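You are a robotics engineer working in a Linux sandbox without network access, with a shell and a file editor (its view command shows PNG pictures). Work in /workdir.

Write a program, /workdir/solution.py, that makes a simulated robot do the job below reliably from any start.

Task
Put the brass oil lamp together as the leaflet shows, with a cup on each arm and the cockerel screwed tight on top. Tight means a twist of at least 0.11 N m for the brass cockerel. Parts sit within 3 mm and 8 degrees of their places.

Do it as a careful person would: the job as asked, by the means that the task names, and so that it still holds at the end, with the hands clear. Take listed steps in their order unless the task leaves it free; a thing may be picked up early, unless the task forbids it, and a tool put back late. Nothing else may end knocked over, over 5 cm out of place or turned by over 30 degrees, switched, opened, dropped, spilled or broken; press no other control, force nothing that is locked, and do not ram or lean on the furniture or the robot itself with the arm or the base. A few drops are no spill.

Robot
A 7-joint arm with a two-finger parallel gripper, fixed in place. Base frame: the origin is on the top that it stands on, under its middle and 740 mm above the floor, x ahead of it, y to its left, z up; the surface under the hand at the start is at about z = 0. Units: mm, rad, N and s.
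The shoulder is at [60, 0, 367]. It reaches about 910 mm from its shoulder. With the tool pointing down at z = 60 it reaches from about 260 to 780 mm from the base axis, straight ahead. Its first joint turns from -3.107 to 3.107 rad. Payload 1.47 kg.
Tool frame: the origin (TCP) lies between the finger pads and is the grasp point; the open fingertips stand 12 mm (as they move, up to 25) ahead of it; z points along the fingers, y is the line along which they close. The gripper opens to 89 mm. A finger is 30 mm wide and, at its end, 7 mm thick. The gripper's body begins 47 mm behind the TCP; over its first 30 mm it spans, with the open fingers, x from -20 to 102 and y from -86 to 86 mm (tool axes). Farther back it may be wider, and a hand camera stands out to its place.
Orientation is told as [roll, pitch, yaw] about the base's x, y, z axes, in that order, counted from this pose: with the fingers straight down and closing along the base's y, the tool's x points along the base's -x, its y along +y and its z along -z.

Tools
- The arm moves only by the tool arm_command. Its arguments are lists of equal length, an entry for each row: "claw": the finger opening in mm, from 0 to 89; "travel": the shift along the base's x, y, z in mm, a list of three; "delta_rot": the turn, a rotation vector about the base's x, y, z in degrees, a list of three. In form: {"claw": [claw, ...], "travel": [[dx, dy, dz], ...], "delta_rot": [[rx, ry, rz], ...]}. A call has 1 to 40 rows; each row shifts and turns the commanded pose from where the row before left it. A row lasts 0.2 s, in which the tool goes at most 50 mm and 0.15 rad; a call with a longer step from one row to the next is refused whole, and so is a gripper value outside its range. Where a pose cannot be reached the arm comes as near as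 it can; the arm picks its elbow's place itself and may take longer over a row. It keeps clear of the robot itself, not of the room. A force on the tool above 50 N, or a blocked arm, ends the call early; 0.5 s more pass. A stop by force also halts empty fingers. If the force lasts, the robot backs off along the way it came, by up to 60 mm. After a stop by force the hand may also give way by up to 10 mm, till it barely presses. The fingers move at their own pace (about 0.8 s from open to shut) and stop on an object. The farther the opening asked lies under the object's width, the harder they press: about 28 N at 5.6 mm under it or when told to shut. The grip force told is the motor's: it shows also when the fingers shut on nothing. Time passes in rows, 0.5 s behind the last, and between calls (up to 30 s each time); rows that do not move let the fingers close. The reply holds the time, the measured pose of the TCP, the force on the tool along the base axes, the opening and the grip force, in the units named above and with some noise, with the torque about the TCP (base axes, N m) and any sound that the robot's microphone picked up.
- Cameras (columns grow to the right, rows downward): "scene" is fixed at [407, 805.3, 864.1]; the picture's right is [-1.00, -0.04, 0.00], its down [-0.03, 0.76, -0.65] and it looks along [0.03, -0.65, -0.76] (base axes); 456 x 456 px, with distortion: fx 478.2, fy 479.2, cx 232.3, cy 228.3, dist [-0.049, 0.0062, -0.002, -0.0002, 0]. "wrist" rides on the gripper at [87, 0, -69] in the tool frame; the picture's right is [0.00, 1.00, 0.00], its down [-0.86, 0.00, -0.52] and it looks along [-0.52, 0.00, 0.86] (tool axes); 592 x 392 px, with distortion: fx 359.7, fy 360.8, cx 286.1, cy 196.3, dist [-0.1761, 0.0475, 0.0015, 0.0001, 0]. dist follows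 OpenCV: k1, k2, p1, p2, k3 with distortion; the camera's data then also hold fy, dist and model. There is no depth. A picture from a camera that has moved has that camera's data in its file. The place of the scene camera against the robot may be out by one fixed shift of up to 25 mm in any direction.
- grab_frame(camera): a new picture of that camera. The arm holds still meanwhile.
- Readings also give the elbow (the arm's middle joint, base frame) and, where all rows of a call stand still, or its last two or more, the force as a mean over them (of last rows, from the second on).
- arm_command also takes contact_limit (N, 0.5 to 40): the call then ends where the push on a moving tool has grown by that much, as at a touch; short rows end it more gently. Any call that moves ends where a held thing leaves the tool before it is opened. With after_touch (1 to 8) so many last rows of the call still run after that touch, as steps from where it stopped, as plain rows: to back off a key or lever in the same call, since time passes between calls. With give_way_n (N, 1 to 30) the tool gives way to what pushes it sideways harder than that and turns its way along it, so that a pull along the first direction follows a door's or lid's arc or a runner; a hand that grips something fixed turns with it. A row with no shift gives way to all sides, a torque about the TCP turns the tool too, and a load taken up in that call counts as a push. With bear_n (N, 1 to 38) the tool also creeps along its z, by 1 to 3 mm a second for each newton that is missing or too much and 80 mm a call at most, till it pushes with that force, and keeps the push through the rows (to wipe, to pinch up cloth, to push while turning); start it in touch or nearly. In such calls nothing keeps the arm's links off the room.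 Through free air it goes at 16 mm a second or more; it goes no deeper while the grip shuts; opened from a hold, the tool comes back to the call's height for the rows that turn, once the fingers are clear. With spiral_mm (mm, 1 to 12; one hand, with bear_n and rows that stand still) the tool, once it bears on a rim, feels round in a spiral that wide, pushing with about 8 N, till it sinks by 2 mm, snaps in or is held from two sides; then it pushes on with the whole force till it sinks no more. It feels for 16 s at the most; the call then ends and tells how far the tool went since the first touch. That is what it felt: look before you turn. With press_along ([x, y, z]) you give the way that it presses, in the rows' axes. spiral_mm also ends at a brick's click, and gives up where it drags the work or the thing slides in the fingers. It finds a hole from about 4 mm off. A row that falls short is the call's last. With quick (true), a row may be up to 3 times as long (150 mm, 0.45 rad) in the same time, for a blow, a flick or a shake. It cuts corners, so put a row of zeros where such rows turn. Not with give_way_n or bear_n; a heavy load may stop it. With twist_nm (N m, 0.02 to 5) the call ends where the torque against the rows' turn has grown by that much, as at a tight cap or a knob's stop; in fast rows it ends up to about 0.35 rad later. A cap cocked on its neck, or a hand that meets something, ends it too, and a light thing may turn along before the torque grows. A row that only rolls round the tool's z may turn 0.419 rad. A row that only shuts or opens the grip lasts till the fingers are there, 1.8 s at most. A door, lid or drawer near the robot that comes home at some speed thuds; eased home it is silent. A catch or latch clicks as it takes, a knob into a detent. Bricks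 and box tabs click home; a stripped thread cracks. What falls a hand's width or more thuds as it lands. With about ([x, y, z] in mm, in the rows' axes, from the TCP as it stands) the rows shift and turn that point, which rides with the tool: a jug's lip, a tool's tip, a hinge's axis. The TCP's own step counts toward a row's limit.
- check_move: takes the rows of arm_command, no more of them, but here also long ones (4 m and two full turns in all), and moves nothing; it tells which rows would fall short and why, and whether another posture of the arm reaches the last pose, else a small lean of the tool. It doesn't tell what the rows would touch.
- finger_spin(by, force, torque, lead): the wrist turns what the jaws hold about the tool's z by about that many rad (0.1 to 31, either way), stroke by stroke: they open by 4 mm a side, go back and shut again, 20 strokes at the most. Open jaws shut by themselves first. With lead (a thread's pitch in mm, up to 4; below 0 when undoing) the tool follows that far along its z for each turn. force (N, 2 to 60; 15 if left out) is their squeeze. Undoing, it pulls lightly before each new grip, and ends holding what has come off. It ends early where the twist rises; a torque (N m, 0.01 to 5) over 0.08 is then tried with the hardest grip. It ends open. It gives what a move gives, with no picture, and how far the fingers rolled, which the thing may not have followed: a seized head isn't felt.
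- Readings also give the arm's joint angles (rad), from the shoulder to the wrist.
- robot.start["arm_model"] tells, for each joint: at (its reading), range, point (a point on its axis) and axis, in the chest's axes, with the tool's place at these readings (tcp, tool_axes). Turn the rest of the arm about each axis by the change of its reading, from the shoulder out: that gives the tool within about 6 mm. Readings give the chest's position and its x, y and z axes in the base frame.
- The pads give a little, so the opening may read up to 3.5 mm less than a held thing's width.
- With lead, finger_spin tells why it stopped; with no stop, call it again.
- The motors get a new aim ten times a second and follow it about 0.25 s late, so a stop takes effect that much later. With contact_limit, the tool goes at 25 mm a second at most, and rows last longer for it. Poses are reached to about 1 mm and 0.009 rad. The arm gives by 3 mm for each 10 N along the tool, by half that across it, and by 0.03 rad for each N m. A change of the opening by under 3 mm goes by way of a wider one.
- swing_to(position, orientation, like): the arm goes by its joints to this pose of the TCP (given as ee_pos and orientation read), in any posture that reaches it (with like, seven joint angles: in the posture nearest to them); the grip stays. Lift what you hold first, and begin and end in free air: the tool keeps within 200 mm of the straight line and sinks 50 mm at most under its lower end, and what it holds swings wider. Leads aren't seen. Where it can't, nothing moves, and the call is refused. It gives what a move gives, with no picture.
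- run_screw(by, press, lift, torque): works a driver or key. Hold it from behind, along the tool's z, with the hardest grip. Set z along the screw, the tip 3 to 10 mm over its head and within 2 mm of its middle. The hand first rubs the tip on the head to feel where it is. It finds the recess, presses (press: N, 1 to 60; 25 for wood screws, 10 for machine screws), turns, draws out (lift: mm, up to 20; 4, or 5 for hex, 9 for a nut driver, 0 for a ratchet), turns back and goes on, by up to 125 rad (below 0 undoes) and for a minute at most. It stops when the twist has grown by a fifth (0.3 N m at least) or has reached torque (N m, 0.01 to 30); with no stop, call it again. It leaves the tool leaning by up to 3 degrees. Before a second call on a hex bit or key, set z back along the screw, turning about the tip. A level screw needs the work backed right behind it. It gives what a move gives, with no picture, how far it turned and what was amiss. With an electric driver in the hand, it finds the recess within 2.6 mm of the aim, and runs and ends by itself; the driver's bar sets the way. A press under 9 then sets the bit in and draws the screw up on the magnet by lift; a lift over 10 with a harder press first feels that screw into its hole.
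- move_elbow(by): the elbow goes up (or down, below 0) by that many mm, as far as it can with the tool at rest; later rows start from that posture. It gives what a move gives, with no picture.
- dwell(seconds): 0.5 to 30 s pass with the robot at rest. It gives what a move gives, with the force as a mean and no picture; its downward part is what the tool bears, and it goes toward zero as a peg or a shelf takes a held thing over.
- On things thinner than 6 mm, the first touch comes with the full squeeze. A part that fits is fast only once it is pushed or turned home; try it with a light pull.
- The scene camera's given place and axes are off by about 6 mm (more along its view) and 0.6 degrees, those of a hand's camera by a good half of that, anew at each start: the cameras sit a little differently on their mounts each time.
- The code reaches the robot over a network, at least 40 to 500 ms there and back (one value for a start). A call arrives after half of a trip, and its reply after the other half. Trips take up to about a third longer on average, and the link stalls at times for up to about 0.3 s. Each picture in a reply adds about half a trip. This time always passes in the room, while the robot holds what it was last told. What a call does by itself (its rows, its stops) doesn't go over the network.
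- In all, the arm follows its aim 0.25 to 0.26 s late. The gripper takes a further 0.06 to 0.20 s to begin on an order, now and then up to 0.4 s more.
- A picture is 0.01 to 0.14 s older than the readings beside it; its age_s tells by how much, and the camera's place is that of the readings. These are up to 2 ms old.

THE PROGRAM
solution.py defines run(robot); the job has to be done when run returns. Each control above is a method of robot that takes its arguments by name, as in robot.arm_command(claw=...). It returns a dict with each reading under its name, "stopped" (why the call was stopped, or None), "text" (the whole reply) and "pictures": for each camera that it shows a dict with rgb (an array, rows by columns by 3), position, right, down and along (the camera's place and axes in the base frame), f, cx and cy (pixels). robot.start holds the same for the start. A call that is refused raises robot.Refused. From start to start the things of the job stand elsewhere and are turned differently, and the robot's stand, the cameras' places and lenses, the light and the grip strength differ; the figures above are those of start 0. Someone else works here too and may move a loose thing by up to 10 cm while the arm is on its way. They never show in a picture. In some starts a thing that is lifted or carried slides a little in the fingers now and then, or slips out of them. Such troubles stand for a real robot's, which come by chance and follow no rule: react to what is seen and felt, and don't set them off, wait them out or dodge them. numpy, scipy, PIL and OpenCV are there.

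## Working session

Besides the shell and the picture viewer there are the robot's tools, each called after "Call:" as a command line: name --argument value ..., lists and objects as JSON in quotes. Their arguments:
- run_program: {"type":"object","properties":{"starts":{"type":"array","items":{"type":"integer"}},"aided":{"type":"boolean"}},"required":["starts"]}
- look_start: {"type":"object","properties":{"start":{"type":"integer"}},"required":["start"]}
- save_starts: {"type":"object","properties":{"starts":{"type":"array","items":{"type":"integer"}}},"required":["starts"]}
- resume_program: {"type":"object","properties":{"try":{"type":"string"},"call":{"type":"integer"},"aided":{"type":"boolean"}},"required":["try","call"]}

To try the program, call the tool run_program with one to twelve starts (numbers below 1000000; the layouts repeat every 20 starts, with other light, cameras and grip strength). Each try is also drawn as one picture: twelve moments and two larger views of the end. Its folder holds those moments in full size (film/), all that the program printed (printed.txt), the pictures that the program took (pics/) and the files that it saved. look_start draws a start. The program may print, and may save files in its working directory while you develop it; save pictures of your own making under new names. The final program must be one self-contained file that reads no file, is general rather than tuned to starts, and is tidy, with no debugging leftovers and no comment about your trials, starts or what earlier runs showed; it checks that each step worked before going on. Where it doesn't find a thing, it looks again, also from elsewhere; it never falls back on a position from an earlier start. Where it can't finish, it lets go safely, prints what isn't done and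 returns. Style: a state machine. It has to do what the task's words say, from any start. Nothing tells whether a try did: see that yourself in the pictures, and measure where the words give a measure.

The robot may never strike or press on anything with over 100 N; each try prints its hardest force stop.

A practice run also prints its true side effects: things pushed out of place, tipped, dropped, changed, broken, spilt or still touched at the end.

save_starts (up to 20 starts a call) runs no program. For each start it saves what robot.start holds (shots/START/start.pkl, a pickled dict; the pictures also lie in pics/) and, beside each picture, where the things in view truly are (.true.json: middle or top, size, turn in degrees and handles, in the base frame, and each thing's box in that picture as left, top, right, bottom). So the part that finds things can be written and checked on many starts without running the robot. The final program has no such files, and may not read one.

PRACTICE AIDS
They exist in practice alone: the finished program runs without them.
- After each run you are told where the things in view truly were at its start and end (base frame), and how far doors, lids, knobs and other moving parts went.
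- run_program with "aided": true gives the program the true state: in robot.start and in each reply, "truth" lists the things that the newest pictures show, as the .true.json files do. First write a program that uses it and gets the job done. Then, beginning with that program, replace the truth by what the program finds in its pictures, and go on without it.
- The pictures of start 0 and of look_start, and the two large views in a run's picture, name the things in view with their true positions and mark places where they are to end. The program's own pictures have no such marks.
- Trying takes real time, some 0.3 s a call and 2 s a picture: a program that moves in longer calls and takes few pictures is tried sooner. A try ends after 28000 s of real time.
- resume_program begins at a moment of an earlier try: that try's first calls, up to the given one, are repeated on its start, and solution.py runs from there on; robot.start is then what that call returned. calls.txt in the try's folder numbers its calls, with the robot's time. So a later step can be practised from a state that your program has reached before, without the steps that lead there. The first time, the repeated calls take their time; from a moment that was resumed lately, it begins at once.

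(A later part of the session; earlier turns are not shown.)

```bash
cd /workdir && sed -n 1,360p src/d_job.py
```

```text
# ---------------------------------------------------------------- the job

# How far a part may be from where it is thought to be, as shifts and turns.
RESTING = np.array([10.0, 10.0, 0.2, 0.002, 0.002, 0.2])
LYING = np.array([10.0, 10.0, 1.0, 0.04, 0.04, 0.2])
ON_LAMP = np.array([1.0, 1.0, 2.0, 0.01, 0.01, 0.2])
ALL_ROUND = deg(np.arange(0, 360, 15))


class Hold:
    """A way to hold a part: its width between the pads, the tool's tilt against its axis, and the point of the pads
    (tool x, and back from their end) that lies on that axis at a height. A grip is its pose in the tool frame."""

    def __init__(self, width, tilt, x, height, headings=ALL_ROUND, back=0.0, slack=20.0):
        self.width, self.opening, self.height = width, width + slack, height
        self.tilt = tilt  #dbg
        T = tool_pose((0, 0, 0), 0.0, deg(tilt))
        T[:3, 3] = height * UP - apply(T, (x, 0, fingertip(width) - back))
        self.grips = [inverse(spin(heading) @ T) for heading in headings]


def fallen_holds(kind, width, height, headings=ALL_ROUND, slack=20.0):
    """Holds across a part that lies on the table: as deep as the table allows, then some for a tight spot."""
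    rest = Thing(kind, pose(turn=(*RESTS[kind][0], 0))).settle()
    room = apply(rest.T, height * UP)[2] - 4
    return [Hold(width, side * np.degrees(lean(rest.T) + t), 0, height, headings,
                 min((room - 15 * abs(np.sin(t))) / np.cos(t), 14) - less, slack - 3 * less)
            for less in (0, 4) for t in deg([-25, -10, -40, 10, 30, 50]) for side in (-1, 1)]


# Parts are held deep between the pads, and aslant if they go far down the rod, so that the rod passes the hand.
HOLDS = {
    "pan": [Hold(26, t, 12 * np.sign(t), 7.5) for t in (40, 38, -40, 20, 0, -20)],
    "column": [Hold(28, t, t / 5, 45) for t in (40, 37, -40, 20, 0, -20, -55)],
    "branch": [Hold(27.4, t, x, height, ARM_ANGLES + turn) for t, x, height, turn in (
        (28, 15.8, 8.8, 0), (35, 16.2, 11.3, 0), (-28, -15.8, 8.8, np.pi), (35, 5.2, 17, np.pi), (-35, -5.2, 17, 0),
        (0, 12, 8, 0), (0, -12, 8, np.pi))],
    "bead": [Hold(32, t, 11 * np.tanh(t / 22), 5) for t in (15, 0, 30, -15, -30, -45)],
    "cockerel": [Hold(10, t, t / 5, 30, deg([0, 180])) for t in (0, 20, -20, 35, -40, -55)]
    + [Hold(29.6, t, 11 * np.tanh(t / 22), 5, deg([18, -18, 162, 198])) for t in (0, 25, -25, -45)],
    "cup": [Hold(46, t, t / 5, 15) for t in (15, 0, 30, -15, -30, 40, -45, -55)],
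}
FALLEN_HOLDS = {
    "column": fallen_holds("column", 38, 21),
    "bead": fallen_holds("bead", 33, 19),
    "cockerel": fallen_holds("cockerel", 29.6, 9, deg([90, -90]), slack=36)
    + [Hold(10, t, 0, 40, deg([0, 180]), back=12) for t in (-55, -70, 55, 70, -90, 90, -115, 115)],
    "cup": HOLDS["cup"][2:] + fallen_holds("cup", 46, 27) + [Hold(23.7, t, 10, 10) for t in (-145, -160)],
}
NUT_HOLD = Hold(29.6, 0, 0, 5.5, deg([0, 180]), slack=36)
HOVER = 24.0
SCREWED = 190.0
TIGHT = 0.24
LAST_ROLL = 1.3
PATIENCE = 14

State = Enum("State", "SURVEY SEARCH CALIBRATE CHOOSE MEASURE PICK CARRY LOWER RELEASE VERIFY SCREW INSPECT "
                      "DROPPED RECOVER PUT_DOWN GIVE_UP FINISH")


def depth_of(kind):
    """How far a part goes down its rod or peg."""
    return PEG_TOP - PEG_FOOT if kind == "cup" else ROD_TOP - SEAT[kind]


def holds_for(thing):
    return (HOLDS if thing.upright else FALLEN_HOLDS)[thing.kind]


def leeway(thing):
    return ON_LAMP if thing.where == "lamp" else RESTING if thing.upright else LYING


class Job:
    """The state machine: each state is the method of its name, and returns the next state."""

    def __init__(self, robot):
        self.arm, self.eye = Arm(robot), Eye()
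        self.room = self.arm.room
        self.things = self.room.things
        self.foot = self.part = self.hold = self.seat = self.likeness = None
        self.centre, self.lost_at = work_centre(robot.start), None
        self.views, self.homes = [], []
        self.fumbles = Counter()
        self.early = self.tight = self.doubt = False
        self.setbacks = 0

    def run(self, state=State.SURVEY):
        while state is not State.FINISH:
            checkpoint(self, state)  #dbg
            dbg(state.name, self.part.kind if self.part else "", self.arm.reading["clock"])  #dbg
            try:
                state = getattr(self, state.name.lower())()
            except Slipped:
                print(f"The {self.part.kind} slipped from the fingers.")
                dbg("SLIPPED", self.arm.T[:3, 3], self.arm.reading["text"].splitlines()[-1][:60])  #dbg
                self.arm.load = None
                state = State.RELEASE if state is State.LOWER else State.DROPPED
            except Trouble as trouble:
                print(f"{state.name}: {trouble}")
                dbg("TROUBLE", trouble)  #dbg
                self.setbacks += 1
                state = State.RECOVER if self.setbacks <= PATIENCE else State.GIVE_UP

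    # ------------------------------------------------------------ what is known

    def seated(self):
        return [t for t in self.things if t.where == "lamp"]

    def loose(self):
        return [t for t in self.things if t.where == "table" and t is not self.foot]

    def located(self):
        """The things whose places are known, which those on a lost foot are not."""
        return [t for t in self.things if t.where != "lamp" or self.foot in self.things]

    def besides(self, thing):
        return [t for t in self.things if t is not thing]

    def missing(self):
        return list((Counter(PARTS) - Counter(t.kind for t in self.things)).elements())

    def named(self, kind):
        return next(t for t in self.things if t.kind == kind)

    def lamp(self, without=None):
        """The foot with all that is on it, as one thing."""
        on_foot = [apply(inverse(self.foot.T) @ t.T, p) for t in self.seated() if t is not without for p in t.pieces]
        return Thing("foot", self.foot.T, pieces=SHAPES["foot"] + on_foot)

    def add(self, thing):
        if thing.kind == "foot":
            for part in self.seated():
                part.T = thing.T @ inverse(self.foot.T) @ part.T
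            self.foot, self.doubt = thing, self.eye.calibrated
        self.things.append(thing)

    def lose(self, thing):
        """Forgets a thing that is not where it was, and the loose things near it, which it may have pushed."""
        print(f"Looking for the {thing.kind}.")
        self.lost_at = thing.position * [1, 1, 0]
        near = [t for t in self.loose() if norm(t.position - self.lost_at) < 120 + thing.radius]
        self.things[:] = [t for t in self.besides(thing) if t not in near]
        self.setbacks += 1
        return State.SEARCH

    # ------------------------------------------------------------ looking

    def look(self):
        return self.eye.correct(self.arm.picture())

    def look_round(self, target, distance, tilts, count=2):
        """Pictures of a point from sides that lie across each other."""
        used, views = [], []

        def repeats(heading):
            return sum(3 * np.cos(heading - u) ** 2 + 0.5 * np.cos(heading - u) for u in used) / max(len(used), 1)

        for _ in range(count):
            self.arm.aim_at(target, distance, ALL_ROUND, deg(tilts), repeats)
            used.append(heading_of(self.arm.T))
            views.append(self.look())
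        return views

    def unknown(self, views):
        """For each view, the pixels in which no new part is to be looked for."""
        sheet = leaflet_sheet(self.room.leaflet, 5)
        return [self.eye.blocked(view, self.located()) | view.fingers(14) | view.mask([sheet]) for view in views]

    def models(self):
        """The missing parts as they may stand and, once things have been handled, lie."""
        for kind in dict.fromkeys(self.missing()):
            if kind == "foot" and self.foot:
                yield self.lamp()
            else:
                rests = RESTS.get(kind, []) if self.setbacks else []
                yield from (Thing(kind, pose(turn=(x, y, 0))).settle() for x, y in ((0, 0), *rests))

    def identify(self, views):
        """Adds those missing parts whose outlines the views show; at each place the one that fits best."""
        guesses = guess_parts(views, self.unknown(views), list(self.models()))
        while guesses:
            lead, first = guesses[0]
            rivals = [g for g in guesses if norm((g[1].middle - first.middle)[:2]) < 25 and g[0] > lead - 0.12]
            guesses, found, known = [g for g in guesses if g not in rivals], [], self.located()
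            for match, thing in rivals:
                if thing.kind in self.missing() and all(
                        norm((thing.middle - t.middle)[:2]) > 0.5 * (thing.radius + t.radius) for t in known):
                    share, length = copy(self.eye).fit([thing], views, RESTING, known,
                                                       calibrate=not self.eye.calibrated)
                    dbg("  guess", thing.kind, thing.position, np.degrees(lean(thing.T)).round(), round(match, 2), share, length)  #dbg
                    if share[0] > 0.5 and length[0] > 110:
                        found.append((match + share[0] + 0.05 * thing.upright, Thing(thing.kind, thing.T).settle()))
            if found:
                self.add(max(found, key=lambda f: f[0])[1])
        if self.things and not self.eye.calibrated:
            self.eye.fit(self.things, self.views, RESTING, calibrate=True)
        self.room.furnish(find_clutter(views, self.unknown(views), self.centre))

    def refit(self, thing, reach):
        """A thing as the newest views show it, tried at other turns too if it fits poorly, and how well it fits."""
        best = (0.0, thing)
        for angle in sorted(thing.spins, key=lambda a: abs(wrap(a))):
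            trial = thing.spun(angle)
            share, _ = self.eye.fit([trial], self.views, leeway(thing), self.besides(thing), reach)
            best = max(best, (share[0], trial), key=lambda b: b[0])
            if best[0] > 0.7:
                break
        return best[1], best[0]

    def sits(self, part):
        """Whether a part is seen in its place on the lamp, if need be at a second look."""
        for again in (False, True):
            if again:
                self.views = self.look_round(part.middle, 230, (20, 35, 5, -10), 3)
            seen, share = self.refit(part, reach=4)
            dbg(part.kind, np.array([share]), seen.position - self.foot.position, np.degrees(turn_between(part.T, seen.T)))  #dbg
            if share > 0.4 and norm(seen.position - part.position) < 4 and lean(seen.T) < deg(8):
                if part.kind == "branch":
                    part.T = seen.T
                elif part.kind == "cockerel":
                    part.T = raised(pose(self.foot.position), seen.position[2]) @ spin(bearing(seen.T[:2, 0]))
                    self.tight &= part.position[2] < SCREWED + 3
                return True
        return False

    def follow_load(self):
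        """Takes a picture and measures in it how far the part has slid in the fingers."""
        view, grip = self.look(), self.likeness.grip
        slide = self.likeness.slide(view)
        d = inverse(grip) @ slide @ grip  #dbg
        dbg("in hand", self.arm.opening, d[:3, 3], np.degrees(turn_between(np.eye(4), d)).round(1), round(self.likeness.score, 2))  #dbg
        self.arm.load = self.part, slide @ grip
        self.part.T = view.tool @ slide @ grip
        return view

    # ------------------------------------------------------------ planning

    def seats(self, kind):
        """The free places on the lamp for a part of this kind."""
        if kind != "cup":
            return [self.foot.position + SEAT[kind] * UP]
        pegs = [apply(self.named("branch").T @ spin(a), (PEG_RADIUS, 0, PEG_FOOT)) for a in ARM_ANGLES]
        return [p for p in pegs if all(norm(t.position - p) > 25 for t in self.seated())]

    def spots(self, part):
        """Free places on the table, between those where the parts stood; the handiest first."""
        places = np.array([(a + b) / 2 for a, b in itertools.combinations_with_replacement(self.homes, 2)])
        points = self.room.obstacles([part]).data
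        room = cKDTree(points[points[:, 2] < 200, :2]).query(places[:, :2])[0] - max(part.radius, part.height / 2)
        awkward = np.abs(norm((places - self.arm.chain.shoulder)[:, :2]) - 430) - 2 * np.minimum(room, 110)
        return [places[k] for k in np.argsort(awkward) if room[k] > 12]

    def placings(self, part, hold, grip, goals, depth):
        """Yields (the part's pose, tool pose over it, posture) for the ways to lower a part so held to a goal."""
        paths = [(raised(end, depth + HOVER), end) for end in goals @ inverse(grip)]
        for _, k, q in self.arm.postures(paths, np.zeros(len(paths)), hold.opening, [part], (part, grip)):
            yield goals[k], paths[k][0], q

    def onto_lamp(self, part, hold, grip):
        goals = [pose(seat) @ spin(a) for seat in self.seats(part.kind) for a in ALL_ROUND]
        return self.placings(part, hold, grip, goals, depth_of(part.kind))

    def onto_table(self, part, hold, grip):
        """The ways to stand a part on the table, and after them those to lay it down."""
        spots = self.spots(part)[:12]
        for angle in deg([0, 80, -80, 105, -105, 40, -40]):
            rest = part.at(pose(turn=angle * grip[1, :3])).settle()
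            tips = apply(rest.T @ inverse(grip), box_corners(finger_boxes(hold.width)))[..., 2].min()
            rest.T = raised(rest.T, np.clip(4 - tips, 0, 12))
            for few in (spots[:4], spots[4:]):
                goals = [pose(spot - rest.middle * [1, 1, 0]) @ rest.spun(a).T for spot in few for a in ALL_ROUND]
                yield from itertools.islice(self.placings(part, hold, grip, goals, 15), 4)

    def takings(self, part, hold):
        """Yields (cost, tool pose at the part, tool pose over it, posture) for the ways to get a hold:
        from straight above, from higher up, or along the fingers."""
        lift = part.corners[:, 2].max() + 35 - apply(part.T, hold.height * UP)[2]
        tips = box_corners(finger_boxes(hold.opening))
        ends = [end for end in part.T @ inverse(hold.grips)
                if abs(end[2, 1]) < 0.4 and end[2, 2] < -0.5 and apply(end, tips)[..., 2].min() > 2]
        paths = [(pose(lift * way) @ end, end) for end in ends for way in (UP, 2.2 * UP, end[:3, 2] / end[2, 2])]
        costs = [extra + 3 * abs(end[2, 1]) for end in ends for extra in (0, 0.5, 1)]
        for cost, k, q in self.arm.postures(paths, costs, hold.opening, [part]):
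            over, end = paths[k]
            if self.room.can_lift(part, (over - end)[:3, 3]):
                yield cost, end, over, q

    def can_take(self, part):
        return any(next(self.takings(part, hold), None) for hold in holds_for(part))

    def in_the_way_of(self, part):
        """If a part cannot be taken, the nearest loose part that can."""
        if self.can_take(part):
            return None
        near = sorted(self.loose(), key=lambda t: norm(t.middle - part.middle))[1:]
        return next((t for t in near if norm(t.middle - part.middle) < 160 and self.can_take(t)), None)

    def cut_off_by(self, part):
        """A loose part that can be taken now, but no longer with this one on the lamp, however it sits there."""
        known = list(self.things)
        placed = [part.at(pose(seat) @ spin(a)) for seat in self.seats(part.kind)
                  for a in SPINS.get(part.kind, [0])[::3]]
        for later in self.loose():
            if later is not part:
                self.things[:] = self.besides(part) + placed
                cut_off = not self.can_take(later)
                self.things[:] = known
                if cut_off and self.can_take(later):
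                    return later
        return None

    def pickings(self, part):
        """Yields ((hold, tool pose at the part, whether that hold serves for the lamp), tool pose over it, posture).
        Easy ways come first, and last those that only serve to bring the part to a handier spot."""
        holds = holds_for(part)
        first = self.fumbles[part.kind] % len(holds)
        later = []
        for hold in holds[first:] + holds[:first]:
            ways = list(itertools.islice(self.takings(part, hold), 2))
            serves = bool(ways and not self.early and next(self.onto_lamp(part, hold, hold.grips[0]), None))
            for cost, end, over, q in ways:
                if serves and cost < 1.8:
                    yield (hold, end, True), over, q
                else:
                    later.append((cost + 4 * (not serves), ((hold, end, serves), over, q)))
        yield from (option for _, option in sorted(later, key=lambda o: o[0]))

    # ------------------------------------------------------------ handling

    def rise(self, height):
        """Takes the hand straight up, as far as that goes, until all of it is above a height, and opens it."""
        arm = self.arm
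        lowest = apply(arm.T, box_corners(np.vstack([finger_boxes(89), body_boxes(89)])))[..., 2].min()
        if lowest < height:
            arm.line(raised(arm.T, height - lowest), pace=30)
        if arm.claw < 89:
            arm.grip(89)

    def close_on(self, hold):
        """Shuts the fingers and tells whether they have found the width of a hold."""
        self.arm.grip(0)
        dbg("width", self.arm.opening, self.arm.reading["grip_force"], self.arm.reading["ft_force"], self.arm.reading["ft_torque"])  #dbg
        return -4.5 < self.arm.opening - hold.width < 2.5

    def let_go(self, where):
        self.part.T, self.part.where, self.arm.load = self.seat, where, None
        self.arm.grip(self.hold.opening)

    def height(self):
        """How far the held part is above its seat."""
        return (self.arm.T @ self.arm.load[1])[2, 3] - self.seat[2, 3]

    def over_seat(self, height):
        """The tool's pose with the held part so high above its seat."""
        return raised(self.seat, height) @ inverse(self.arm.load[1])

    def sink(self):
        """Lowers the held part on its rod or peg, and tells whether it came to rest where it should."""
        arm, depth = self.arm, depth_of(self.part.kind)
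```

```bash
cd /workdir && sed -n 360,700p src/d_job.py; cat dev/build.sh dev/t_ident.py dev/t_slide.py
```

```text
        arm, depth = self.arm, depth_of(self.part.kind)
        nudges = [{}, {"spiral_mm": 4}, {}]
        for _ in range(16):
            before = self.height()
            if before > max(depth - 4, 4):
                aim, pace, limit = depth - 7, 2, 4
            elif before > 8:
                aim, pace, limit = max(before - 40, 5), 5, 7
            else:
                aim, pace, limit = -5, 1.5, 5
            stopped = arm.line(self.over_seat(aim), pace, rest=1, contact_limit=limit)
            dbg(" ", stopped and stopped[:18], arm.T[:3, 3] - self.over_seat(0)[:3, 3], arm.reading["ft_force"])  #dbg
            if not stopped and aim < -3:
                return False
            if stopped and self.height() < 2:
                return True
            if before - self.height() < 1:
                self.follow_load()
                if self.height() < 2:
                    return True
                if not nudges:
                    return False
                arm.call("arm_command", **arm.rows(rest=7), bear_n=6, press_along=[0, 0, -1], **nudges.pop(0))
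                dbg("  nudge", arm.T[:3, 3] - self.over_seat(0)[:3, 3], arm.reading["ft_force"], arm.reading["text"].splitlines()[-1])  #dbg
                place = (arm.T @ arm.load[1])[:2, 3]
                if norm(place - self.seat[:2, 3]) > 8:
                    return False
                if self.height() < before - 2:
                    self.seat[:2, 3] = place
                if self.height() < 2:
                    return True
        return False

    def twist(self, angle, pace, torque):
        """Turns the tool clockwise, pressing lightly, until the twist has grown by torque.
        Returns how far it went and why it stopped early."""
        arm, before = self.arm, heading_of(self.arm.T)
        rows = arm.rows(turn=-angle * UP, count=int(angle / pace) + 1, rest=1)
        stopped = arm.call("arm_command", **rows, bear_n=5, twist_nm=torque)
        dbg(" ", stopped and stopped[:40], arm.T[:3, 3] - self.seat[:3, 3], arm.reading["ft_force"], arm.reading["ft_torque"], arm.q[6])  #dbg
        if "crack" in arm.reading["text"]:
            print("The thread cracked.")
        return angle / 2 + wrap(before - heading_of(arm.T) - angle / 2), stopped or ""

    def stroke(self, roll):
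        """Screws on from a roll of the wrist until the cockerel is tight or the wrist can go no farther.
        Returns the roll that was reached."""
        for _ in range(3):
            turn, stopped = self.twist(LAST_ROLL - roll, 0.12, TIGHT / 2)
            roll += turn
            if "torque" in stopped:
                turn, stopped = self.twist(0.4, 0.03, TIGHT)
                roll += turn
                self.tight = "torque" in stopped
            if stopped or roll > LAST_ROLL - 0.3:
                break
        return roll

    # ------------------------------------------------------------ states: finding the parts

    def survey(self):
        """Looks all round from high above the work, for the leaflet and the parts."""
        arm = self.arm
        self.rise(400)
        self.views = []
        for turn in deg(np.arange(30, 360, 60)):
            T = tool_pose(self.centre + 430 * UP, bearing(self.centre - arm.chain.shoulder) + turn, deg(-5))
            with suppress(NoWay):
                arm.travel((None, T, q) for _, _, q in arm.postures([(T, T)], [0], arm.opening))
                self.views.append(self.look())
        if not self.views:
            raise NoWay("no clear way to look at the table")
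        if self.room.leaflet is None:
            self.room.leaflet = find_leaflet(self.views, self.centre)
        dbg("leaflet", self.room.leaflet[:2, 3], len(self.views))  #dbg
        self.identify(self.views)
        return State.CHOOSE

    def search(self):
        """Looks for what is missing: where it was lost, then along the table. Failing that, all is surveyed anew."""
        places = [] if self.lost_at is None else [self.lost_at]
        places += [self.centre + x * self.room.leaflet[:3, 0] for x in (280, -280, 0, 520, -520)]
        self.lost_at = None
        for place in places:
            self.room.floor = 265.0 if "foot" in self.missing() else 80.0
            self.rise(self.room.floor + 25)
            with suppress(NoWay):
                views = self.look_round(place, 300 + 0.6 * self.room.floor, (-10, 5, -25, 20), 3)
                self.views += views
                self.identify(views)
            if not self.missing():
                return State.CHOOSE
        print(f"Not found: {', '.join(self.missing())}.")
        self.things[:] = [t for t in self.things if t not in self.loose()]
        self.setbacks += PATIENCE / 2
        return State.SURVEY if self.setbacks <= PATIENCE else State.GIVE_UP

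    def calibrate(self):
        """Measures the foot from four sides, and with it the camera's error on its mount."""
        used = []
        for height, distance, tilts in ((60, 290, (20, 10, 0)), (110, 270, (35, 25, 10)), (50, 270, (-5, 5, 15)),
                                        (120, 260, (30, 20, 10))):
            self.arm.aim_at(self.foot.position + height * UP, distance, ALL_ROUND, deg(tilts),
                            lambda h: sum(2.5 * max(0, 1 - abs(wrap(h - u)) / 1.7) for u in used))
            used.append(heading_of(self.arm.T))
            self.views.append(self.look())
        for reach in (5, 2):
            self.eye.fit(self.things, self.views, RESTING, reach=reach, calibrate=True)
            self.eye.calibrated = True
            for thing in self.things:
                thing.settle()
        dbg(self.eye.error * [1, 1, 1, 57, 57, 57], "; ".join(f"{t.kind} {t.position[:2]}" for t in self.things))  #dbg
        if self.eye.misses(self.foot, self.views[-1], self.loose()):
            self.eye, self.views = Eye(), []
            return self.lose(self.foot)
        self.homes = [t.position.copy() for t in self.things]
        return State.CHOOSE

    # ------------------------------------------------------------ states: one part after the other

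    def choose(self):
        """Takes the leaflet's next step, but first moves any part that is in its way or that it would cut off."""
        if self.setbacks > PATIENCE:
            return State.GIVE_UP
        if self.missing():
            return State.SEARCH
        self.room.floor = 0.0
        if not self.eye.calibrated:
            return State.CALIBRATE
        if self.doubt:
            return State.VERIFY
        if self.named("cockerel").where == "lamp" and not self.tight:
            self.part = self.named("cockerel")
            return State.SCREW
        waiting = sorted(self.loose(), key=lambda t: (PARTS.index(t.kind), -abs(norm(t.position) - 480)))
        if not waiting:
            return State.INSPECT
        self.part = self.in_the_way_of(waiting[0]) or self.cut_off_by(waiting[0]) or waiting[0]
        self.early = self.part is not waiting[0]
        return State.MEASURE

    def measure(self):
        """Measures the next part from close by."""
        part = self.part
        self.views = self.look_round(part.middle, 170 + 1.5 * part.radius, (5, -10, 20, -25, 35), 3 - part.upright)
        seen, share = self.refit(part, reach=6)
        dbg(np.array([share]), seen.position, np.degrees(lean(seen.T)).round(1), seen.corners[:, 2].min())  #dbg
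        if share < 0.55 or abs(seen.corners[:, 2].min()) > 4 or abs(lean(seen.T) - lean(part.T)) > deg(12):
            return self.lose(part)
        part.T = seen.settle().T
        return State.PICK

    def pick(self):
        """Takes the part, after a last look from above it and another from between the fingers."""
        arm, part, others = self.arm, self.part, self.besides(self.part)
        self.hold, end, serves = arm.travel(self.pickings(part))
        grip = inverse(end) @ part.T
        self.views.append(self.look())
        if self.eye.misses(part, self.views[-1], others, within=3):
            return self.lose(part)
        self.eye.fit([part], self.views, leeway(part), others, reach=2)
        dbg(part.position, (self.hold.width, self.hold.tilt), "heading", np.degrees([heading_of(end), tilt_of(end)]).round(), serves, arm.q)  #dbg
        end = part.settle().T @ inverse(grip)
        arm.grip(self.hold.opening)
        arm.line(end, pace=5, rest=1, contact_limit=5)
        dbg(arm.reading["stopped"], arm.T[:3, 3] - end[:3, 3])  #dbg
        there = not self.eye.misses(part, self.look(), others, within=5)
        if not (there and norm(arm.T[:3, 3] - end[:3, 3]) < 3 and self.close_on(self.hold)):
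            self.fumbles[part.kind] += there
            arm.grip(self.hold.opening)
            arm.back_off()
            return self.lose(part)
        view = self.look()
        grip = inverse(view.tool) @ part.T
        grip[1, 3] -= apply(grip, self.hold.height * UP)[1]
        part.T, part.where, arm.load = view.tool @ grip, "hand", (part, grip)
        self.likeness = Likeness(part, view)
        arm.back_off()
        self.follow_load()
        return State.CARRY if serves else State.PUT_DOWN

    def carry(self):
        """Brings the part over its seat, and checks that the lamp is still there."""
        self.seat = self.arm.travel(self.onto_lamp(self.part, self.hold, self.arm.load[1]))
        dbg("over", self.seat[:3, 3], self.arm.opening, np.degrees(heading_of(self.arm.T)).round(), self.arm.q)  #dbg
        if self.eye.misses(self.lamp(), self.follow_load(), self.loose() + [self.part]):
            self.room.avoid(self.foot.position, 170, ROD_TOP)
            self.lose(self.foot)
            return State.PUT_DOWN
        return State.LOWER if self.likeness.is_telling(self.arm.load[1]) else State.PUT_DOWN

    def lower(self):
        """Lines the part up with its rod or peg and slides it down."""
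        arm, depth = self.arm, depth_of(self.part.kind)
        arm.line(self.over_seat(depth + 5), pace=5, contact_limit=5)
        arm.settle(self.over_seat(depth + 5), within=0.6)
        if not self.sink():
            raise Trouble(f"the {self.part.kind} does not go to its seat")
        return State.RELEASE

    def release(self):
        """Lets go of the part on the lamp and draws the hand straight up."""
        arm, part = self.arm, self.part
        self.let_go("lamp")
        arm.line(raised(arm.T, max(depth_of(part.kind), part.height) + 30), pace=10)
        arm.grip(89)
        return State.VERIFY

    def verify(self):
        """Measures the lamp anew, and checks that the last part sits on it."""
        part, foot, self.doubt = self.part, self.foot, False
        self.views = self.look_round(foot.position + 120 * UP, 260, (30, 20, 10, -5))
        lamp = self.lamp(without=part)
        share, _ = self.eye.fit([lamp], self.views, RESTING * [1, 1, 1, 1, 1, 0.01], self.loose() + [part], reach=4)
        shift = (lamp.position - foot.position) * [1, 1, 0]
        dbg("lamp", share, lamp.position, shift)  #dbg
        if share[0] < 0.45:
            return self.lose(foot)
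        for thing in [foot, *self.seated()]:
            thing.T = pose(shift * (0.5 if norm(shift) < 1.5 else 1)) @ thing.T
        for thing in self.seated():
            if (thing is part or thing.kind == "branch") and not self.sits(thing):
                return self.lose(thing)
        return State.CHOOSE

    def screw(self):
        """Takes the cockerel by its nut from straight above and turns it, half a turn a grip, until it is tight."""
        arm, bird, grip = self.arm, self.part, NUT_HOLD.grips[0]
        self.seat = raised(pose(self.foot.position), SCREWED)
        self.setbacks += 1
        paths = [(raised(end, 75), end) for end in bird.T @ inverse(NUT_HOLD.grips)]
        ways = sorted(arm.postures(paths, [0, 0], NUT_HOLD.opening, [bird]), key=lambda way: abs(way[2][6] + 0.7))
        end = arm.travel((paths[k][1], paths[k][0], q) for _, k, q in ways)
        arm.grip(NUT_HOLD.opening)
        arm.line(end, pace=5, rest=1, contact_limit=5)
        posture = arm.q
        for _ in range(24):
            if posture[6] < LAST_ROLL - 0.2:
                arm.settle(end, within=0.5)
                if not self.close_on(NUT_HOLD):
                    raise Trouble("the fingers did not close on the cockerel's nut")
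                held = inverse(arm.T) @ bird.T
                posture[6] = self.stroke(posture[6])
                turned = arm.T @ held
                height = np.clip(turned[2, 3], SCREWED, SEAT["cockerel"]) - SCREWED
                bird.T = raised(self.seat, height) @ spin(bearing(turned[:2, 0]))
                arm.grip(NUT_HOLD.opening)
            if self.tight or posture[6] < 0.2:
                break
            posture[6] -= np.pi
            end = pose(bird.position) @ spin(heading_of(arm.T) + np.pi) @ inverse(grip)
            arm.swing(end, posture)
        dbg("screwed", self.tight, bird.position - self.seat[:3, 3])  #dbg
        arm.back_off()
        arm.grip(89)
        return State.VERIFY

    def inspect(self):
        """Checks that every part sits on the lamp, and takes the hand clear."""
        self.views = self.look_round(self.foot.position + 130 * UP, 280, (30, 20, 10, -5), 3)
        for thing in self.seated():
            if not self.sits(thing):
                return self.lose(thing)
        if not self.tight:
            return State.CHOOSE
        self.rise(330)
        print("The lamp is assembled.")
        return State.FINISH

    # ------------------------------------------------------------ states: when something has gone wrong

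    def dropped(self):
        """Takes the hand away from where it lost its part."""
        self.part.T = pose(self.arm.T[:3, 3])
        state = self.lose(self.part)
        self.arm.back_off()
        return state

    def recover(self):
        """Backs away as the hand came, and puts down what it holds."""
        arm, self.doubt = self.arm, self.part is not None
        if not arm.load:
            arm.grip(arm.opening + 20)
        arm.back_off()
        if arm.load:
            self.follow_load()
            return State.PUT_DOWN
        self.rise(290)
        return State.SURVEY if self.room.leaflet is None else State.CHOOSE

    def put_down(self):
        """Sets the held part on a free spot of the table."""
        arm, part = self.arm, self.part
        self.seat = arm.travel(self.onto_table(part, self.hold, arm.load[1]))
        self.follow_load()
        arm.line(self.over_seat(8), pace=5, contact_limit=5)
        arm.line(self.over_seat(-25), pace=1.5, contact_limit=4)
        self.let_go("table")
        self.rise(part.corners[:, 2].max() + 30)
        self.setbacks += 0.5
        return State.CHOOSE if part.upright else self.lose(part)

    def give_up(self):
        """Lets go safely, takes the hand clear and says what is not done."""
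        arm = self.arm
        if arm.load:
            with suppress(Trouble, Slipped):
                arm.back_off()
                self.put_down()
        with suppress(Trouble, Slipped):
            if arm.load:
                arm.line(raised(arm.T, -arm.T[2, 3]), pace=5, contact_limit=4)
        arm.load = None
        with suppress(Trouble):
            arm.grip(arm.opening + 20)
            self.rise(330)
        undone = list((Counter(PARTS[1:]) - Counter(t.kind for t in self.seated())).elements())
        print(f"Not on the lamp: {', '.join(undone) or 'nothing'}.")
        print("The cockerel is tight." if self.tight else "The cockerel is not screwed tight.")
        return State.FINISH


def run(robot):
    Job(robot).run()
#!/bin/bash
# build.sh [final|extra.py]: joins src/*.py into solution.py; dev builds keep the "#dbg" lines and record every call in rec.pkl
cd /workdir; cat src/[a-z]_*.py > dev/sol.py
if [ "$1" = final ]; then grep -v '#dbg' dev/sol.py > solution.py; else cat dev/sol.py dev/recorder.py ${1:+dev/$1} > solution.py; fi
python3 -c "import ast;ast.parse(open('/workdir/solution.py').read())"
from rv import *
import time,sys
for run,st,n0,n1 in eval(sys.argv[1]):
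    V,eye=views(run,st,range(n0+1,n1+1))
    L=load(run,st); th,m=things_at(run,st,n0)
    j=Job(type('R',(),{'start':L[0][2]})); j.things[:]=th
    j.foot=next((t for t in th if t.kind=='foot'),None) or Thing('foot',m['foot'])
    j.eye.error=m['error']; j.eye.calibrated=True; j.room.leaflet=m['leaflet']; j.setbacks=1; j.homes=m['extra']['homes']
    print('==',st,n0,j.missing(),list(V)); t=time.time()
    j.identify(list(V.values())); new=[t for t in j.things if t not in th]
    print(j.missing(),round(time.time()-t,1),[(t.kind,t.position.round(),round(np.degrees(lean(t.T)))) for t in new])
    j.arm.reading=[r for _,_,r in L[:n1+1] if isinstance(r,dict) and 'ee_pos' in r][-1]; j.room.floor=0
    for t in new:
        if not t.upright:
            for (h,end,serves),over,q in itertools.islice(j.pickings(t),3): print('  ',t.kind,h.width,h.tilt,serves,np.degrees(tilt_of(end)).round())
from rv import *
import re,sys,glob
for d in sorted(glob.glob('/workdir/runs/01[4-6]_*')):
    run,st=re.findall(r'(\d+)_start(\d+)',d)[0]
    rows=[]
    for l in open(d+'/log.txt'):
        if 'in hand' in l:
            v=[float(x) for x in re.findall(r'-?\d+\.?\d*',l)]
            if norm(np.array(v[2:5]))>2 and v[1]>6: rows.append((int(v[0]),l.strip()))
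    rows=rows[:5]
    if not rows: continue
    V,eye=views(run,st,[n for n,_ in rows]); M=marks(run,st)
    for n,l in rows:
        m=[m for m in M if m['n']>=n and m['likeness']][0]
        k=Likeness.__new__(Likeness); vars(k).update(m['likeness'])
        s=k.slide(V[n]); dd=inverse(k.grip)@s@k.grip
        print(run,st,m['things'][m['part']][0] if m['part'] is not None else '',m['hold']['tilt'],l[:75],'->',dd[:3,3],np.degrees(turn_between(np.eye(4),dd)).round(1),round(k.score,2))
```

```bash
cd /workdir && cat dev/rv.py dev/recorder.py dev/replay.py dev/topple.py dev/ed.py; ls runs | tail -50
```

```text
# helpers for offline work on recorded tries
import pickle,cv2,numpy as np,sol
from sol import *
from replay import load,folder
np.set_printoptions(precision=2,suppress=True,linewidth=170)
sol.dbg=print; sol.checkpoint=lambda *a:None
def marks(run,st):
    f=open(folder(run,st)+'/marks.pkl','rb'); M=[]
    while True:
        try: M.append(pickle.load(f))
        except EOFError: return M
def views(run,st,want=None):
    """call number -> View (with .rgb), corrected with the try's last mount error"""
    L=load(run,st); R=type('R',(),{'start':L[0][2]}); A=Arm(R); eye=Eye(); V={}
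    try: eye.error=marks(run,st)[-1]['error']; eye.calibrated=True
    except FileNotFoundError: pass
    for i,(n,k,r) in enumerate(L):
        if n=='grab_frame':
            if want is None or i in want:
                R.grab_frame=lambda camera:r; V[i]=eye.correct(A.picture())
        elif isinstance(r,dict) and 'ee_pos' in r: A.reading=r
    return V,eye
def things_at(run,st,n):
    m=[m for m in marks(run,st) if m['n']<=n][-1]
    return [Thing(t[0],t[1],t[2]) for t in m['things']],m
def draw(view,things,box=None,size=520,pad=10,pts=None):
    uv=np.vstack([view.project(apply(t.T,outline(view,t)[0])) for t in things]) if pts is None else pts
    lo=np.maximum(uv.min(0)-pad,0).astype(int); hi=np.minimum(uv.max(0)+pad,view.size).astype(int)
    if box: lo,hi=np.array(box[:2]),np.array(box[2:])
    s=size/max(hi-lo); rgb=view.tone**2
    im=cv2.resize((255*(rgb[lo[1]:hi[1],lo[0]:hi[0],::-1]/255)**.7).astype(np.uint8),None,fx=s,fy=s,interpolation=cv2.INTER_CUBIC)
    for q in (uv-lo+.5)*s-.5: cv2.circle(im,tuple(np.round(q).astype(int).tolist()),1 if s>2.5 else 0,(255,0,0),-1)
    return im[::-1,::-1]
def sheet(ims,nc,name='v.png'):
    rows=[]
    w=max(i.shape[1] for i in ims)
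    for j in range(0,len(ims),nc):
        r=ims[j:j+nc]; h=max(i.shape[0] for i in r); r=[cv2.copyMakeBorder(i,0,h-i.shape[0],0,w-i.shape[1],0) for i in r]
        rows.append(np.hstack(r+[np.zeros_like(r[0])]*(nc-len(r))))
    cv2.imwrite('/workdir/dev/'+name,np.vstack(rows))
def job_at(run,st,n,robot=None):
    """a Job in the state of the last mark up to call n"""
    L=load(run,st); th,m=things_at(run,st,n)
    j=Job(robot or type('R',(),{'start':L[0][2]})); j.things[:]=th; j.foot=[t for t in th if t.kind=='foot'][0]
    j.part=None if m['part'] is None else th[m['part']]; j.eye.error=m['error']; j.eye.calibrated=True
    j.room.leaflet,j.room.fixed,j.room.fence=m['leaflet'],m['fixed'],m['fence']; vars(j).update(m['extra']); j.arm.claw=m['claw']
    j.arm.load=None if m['grip'] is None else (j.part,m['grip'])
    j.arm.reading=[r for _,_,r in L[:n+1] if isinstance(r,dict) and 'ee_pos' in r][-1]
    return j


class _Rec:
    def __init__(self, robot):
        import pickle
        self._r, self.start, self.Refused = robot, robot.start, robot.Refused
        self._f, self._p, self.n = open("rec.pkl", "wb"), pickle, 0
        pickle.dump(("start", {}, dict(robot.start)), self._f)

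    def __getattr__(self, name):
        def call(**k):
            self.n += 1
            try:
                out = getattr(self._r, name)(**k)
            except self.Refused as e:
                self._p.dump((name, k, str(e)), self._f); self._f.flush()
                raise
            self._p.dump((name, k, dict(out)), self._f); self._f.flush()
            return out
        return call


def dbg(*a):
    print(f"[{_robot.n}]", *a, file=_log, flush=True)


def checkpoint(job, state):
    import pickle
    keep = dict(state=state.name, n=_robot.n, things=[(t.kind, t.T, t.where) for t in job.things],
                part=None if job.part not in job.things else job.things.index(job.part),
                error=job.eye.error, calibrated=job.eye.calibrated, leaflet=job.room.leaflet, fixed=job.room.fixed, fence=job.room.fence,
                claw=job.arm.claw, grip=job.arm.load[1] if job.arm.load else None,
                start={k: v for k, v in _robot.start.items()} if not _robot.n else None,
                extra={k: v for k, v in vars(job).items() if k in ("seat", "homes", "centre", "lost_at", "tight", "early", "setbacks", "fumbles", "doubt")},
                hold=job.hold and vars(job.hold), haven=job.arm.haven, clutter=job.room.clutter, foot=job.foot and job.foot.T, likeness=job.likeness and vars(job.likeness))
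    pickle.dump(keep, _marks); _marks.flush()


RESUME = None


def run(robot):
    global _robot, _log, _marks
    np.set_printoptions(precision=2, suppress=True, linewidth=200)
    _log, _marks = open("log.txt", "w"), open("marks.pkl", "wb")
    _robot = _Rec(robot)
    if RESUME is None:
        return Job(_robot).run()
    import pickle, base64
    first, k = pickle.loads(base64.b64decode(RESUME))
    now = dict(robot.start)
    first["pictures"]["wrist"]["rgb"] = np.zeros((392, 592, 3), np.uint8)
    _robot.start = first
    job = Job(_robot)
    job.arm.reading = now
    if "ee_pos" not in now:
        job.arm.call("dwell", seconds=0.5)
    for kind, T, where in k["things"]:
        job.things.append(Thing(kind, T, where))
        if kind == "foot":
            job.foot = job.things[-1]
    job.part = None if k["part"] is None else job.things[k["part"]]
    job.eye.error, job.eye.calibrated = k["error"], k["calibrated"]
    job.room.leaflet, job.room.fixed, job.room.fence = k["leaflet"], k["fixed"], k["fence"]
    job.arm.claw = k["claw"]
    job.arm.load = None if k["grip"] is None else (job.part, k["grip"])
    vars(job).update(k["extra"])
    job.room.clutter, job.arm.haven = k["clutter"], k.get("haven")
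    if isinstance(k["hold"], dict):
        job.hold = Hold.__new__(Hold)
        vars(job.hold).update(k["hold"])
    if job.foot is None and k["foot"] is not None:
        job.foot = Thing("foot", k["foot"])
    if k["likeness"]:
        job.likeness = Likeness.__new__(Likeness)
        vars(job.likeness).update(k["likeness"])
    exec(k.get("tweak", ""), globals(), locals())
    job.run(State[k["state"]])
import pickle,glob
def folder(run,start=None):
    return glob.glob(f'/workdir/runs/{int(run):03d}_*'+('' if start is None else f'start{start}'))[0]
def load(run,start=None):
    out=[]; f=open(folder(run,start)+'/rec.pkl','rb')
    while True:
        try: out.append(pickle.load(f))
        except Exception: return out
class End(BaseException): pass
class Replay:
    class Refused(Exception): pass
    def __init__(s,run,start=None): s.L=load(run,start); s.start=s.L[0][2]; s.i=0
    def __getattr__(s,name):
        def call(**k):
            s.i+=1
            if s.i>=len(s.L) or s.L[s.i][0]!=name: raise End(f'{s.i} {name}')
            if isinstance(s.L[s.i][2],str): raise s.Refused(s.L[s.i][2])
            return s.L[s.i][2]
        return call


_carry, _toppled = Job.carry, Counter()


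def _practice_drop(self):
    """Practice only: lays a part down askew, so that picking up fallen parts can be tried."""
    part, arm = self.part, self.arm
    if _toppled[part.kind] >= {"column": 1, "bead": 1, "cockerel": 1, "cup": 2}.get(part.kind, 0) or not part.upright or self.hold.tilt < -46 or getattr(self, "_was_lying", False):
        return _carry(self)
    _toppled[part.kind] += 1
    poses = [tool_pose(spot + 58 * UP, h, deg(-62 if self.hold.tilt > -10 else 35)) for spot in self.spots(part)[:2] for h in ALL_ROUND]
    arm.travel((None, poses[k], q) for _, k, q in arm.postures([(T, T) for T in poses], np.zeros(len(poses)), self.hold.opening, load=arm.load))
    arm.load = None
    arm.grip(89)
    dbg("PRACTICE DROP", arm.T[:3, 3])
    self.setbacks = 0
    return State.DROPPED


_pick = Job.pick


def _noting_pick(self):
    self._was_lying = not self.part.upright
    return _pick(self)


Job.carry, Job.pick = _practice_drop, _noting_pick
def sub(path,old,new):
    path={'A':'/workdir/src/a_shapes.py','B':'/workdir/src/b_vision.py','C':'/workdir/src/c_arm.py','D':'/workdir/src/d_job.py'}.get(path,path)
    s=open(path).read()
    assert s.count(old)==1,(path,old,s.count(old))
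    open(path,'w').write(s.replace(old,new))
002_start0
003_start0
004_start3
005_start0
005_start18
005_start3
006_start3
007_start3
008_start0
008_start3
009_start0
009_start18
009_start3
010_start18
011_start0
012_start18
012_start9
013_start1
013_start10
013_start11
013_start12
013_start2
013_start4
013_start5
013_start6
013_start7
013_start8
014_start13
014_start14
015_start13
015_start14
016_start14
016_start15
016_start16
016_start17
017_start20
017_start22
017_start23
017_start27
017_start30
017_start33
017_start34
017_start35
017_start36
017_start39
```

```bash
cd /workdir && grep -h "in hand" runs/01[5-7]_*/log.txt | awk '{print $NF}' | sort -n | uniq -c | head -70 | paste - - - - - - ; grep -n "in hand" runs/01[5-7]_*/log.txt | awk '$NF<0.33' | head -60
```

```text
      1 0.14	      2 0.2	     12 0.23	      1 0.24	      2 0.25	      1 0.27
      1 0.3	      2 0.31	      3 0.32	      1 0.33	      1 0.35	      6 0.36
      4 0.37	      1 0.38	      1 0.39	      1 0.4	      1 0.41	      3 0.42
      1 0.43	      5 0.44	      1 0.45	      6 0.47	      4 0.48	      2 0.49
     10 0.5	     12 0.51	      4 0.52	      6 0.53	     10 0.54	      5 0.55
      8 0.56	      7 0.57	      6 0.58	      7 0.59	      6 0.6	      7 0.61
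      8 0.62	      9 0.63	      6 0.64	     12 0.65	      8 0.66	     11 0.67
     10 0.68	      7 0.69	     11 0.7	      2 0.71	      4 0.72	      2 0.73
      3 0.74	      3 0.75	      2 0.78	      1 0.79	      1 0.8	      1 0.81
runs/015_start13/log.txt:110:[127] in hand 32.1 [-0.04  6.42  4.48] [-10.9  -0.   -0. ] 0.2
runs/015_start13/log.txt:114:[128] in hand 32.1 [ -0.04  20.64 -20.94] [7.5 0.  0. ] 0.14
runs/015_start13/log.txt:168:[189] in hand 26.4 [ 0.06 -0.12 -4.64] [-1.4 -0.8  3.8] 0.32
runs/016_start14/log.txt:206:[250] in hand 10.1 [-0.31 -0.01 -1.32] [ 0.   2.3 -0. ] 0.32
runs/016_start15/log.txt:97:[112] in hand 35.9 [ -0.01  12.   -11.36] [-5.5 -0.   0. ] 0.2
runs/016_start15/log.txt:105:[119] in hand 35.1 [-0.    0.29  8.76] [-8.4 -0.   0. ] 0.24
runs/016_start15/log.txt:109:[120] in hand 35.1 [-0.    0.34  8.54] [-8.3 -0.   0. ] 0.23
runs/016_start15/log.txt:113:[121] in hand 35.1 [-0.    0.31  8.35] [-8.3 -0.   0. ] 0.23
runs/016_start15/log.txt:117:[122] in hand 35.1 [ 0.   -1.24 11.65] [-10.8  -0.    0. ] 0.23
runs/016_start15/log.txt:121:[123] in hand 35.1 [ 0.01 -8.21 10.88] [-17.1  -0.    0. ] 0.23
runs/016_start15/log.txt:125:[124] in hand 35.1 [ 0.01 -8.21 10.88] [-17.1  -0.    0. ] 0.23
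runs/016_start15/log.txt:129:[125] in hand 35.1 [-0.    0.34  8.54] [-8.3 -0.   0. ] 0.23
runs/016_start15/log.txt:133:[126] in hand 35.1 [-0.    0.66  8.68] [-8.1 -0.   0. ] 0.23
runs/016_start15/log.txt:137:[127] in hand 35.1 [ 0.   -0.37  9.97] [-9.5 -0.   0. ] 0.23
runs/016_start15/log.txt:141:[128] in hand 35.1 [ 0.   -1.26 12.29] [-11.1  -0.    0. ] 0.23
runs/016_start15/log.txt:145:[129] in hand 35.1 [ 0.   -0.07 10.11] [-9.3 -0.   0. ] 0.23
runs/016_start15/log.txt:149:[130] in hand 35.1 [ 0.   -1.07 12.03] [-10.8  -0.    0. ] 0.23
runs/016_start15/log.txt:153:[131] in hand 35.1 [-0.    0.49  8.52] [-8.3 -0.   0. ] 0.23
runs/016_start17/log.txt:112:[135] in hand 26.2 [-0.54 -0.93 -5.94] [-5.1  2.8 -2.9] 0.31
runs/017_start20/log.txt:34:[38] in hand 24.8 [-0.01 -2.08 -0.21] [-0.8  0.   0. ] 0.32
runs/017_start20/log.txt:39:[44] in hand 24.8 [-0.  0.  0.] [-0.  0. -0.] 0.31
runs/017_start20/log.txt:43:[48] in hand 24.8 [-0.  0.  0.] [-0.  0. -0.] 0.3
runs/017_start30/log.txt:60:[68] in hand 26.5 [ 1.23  4.55 -1.3 ] [ 1.4 -0.4  0. ] 0.25
runs/017_start30/log.txt:65:[75] in hand 26.5 [-0.21 -0.79 -0.92] [-1.3  0.3 -0. ] 0.25
runs/017_start30/log.txt:68:[78] in hand 26.5 [-0.17 -0.63 -0.97] [-1.   0.3 -0. ] 0.27
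```

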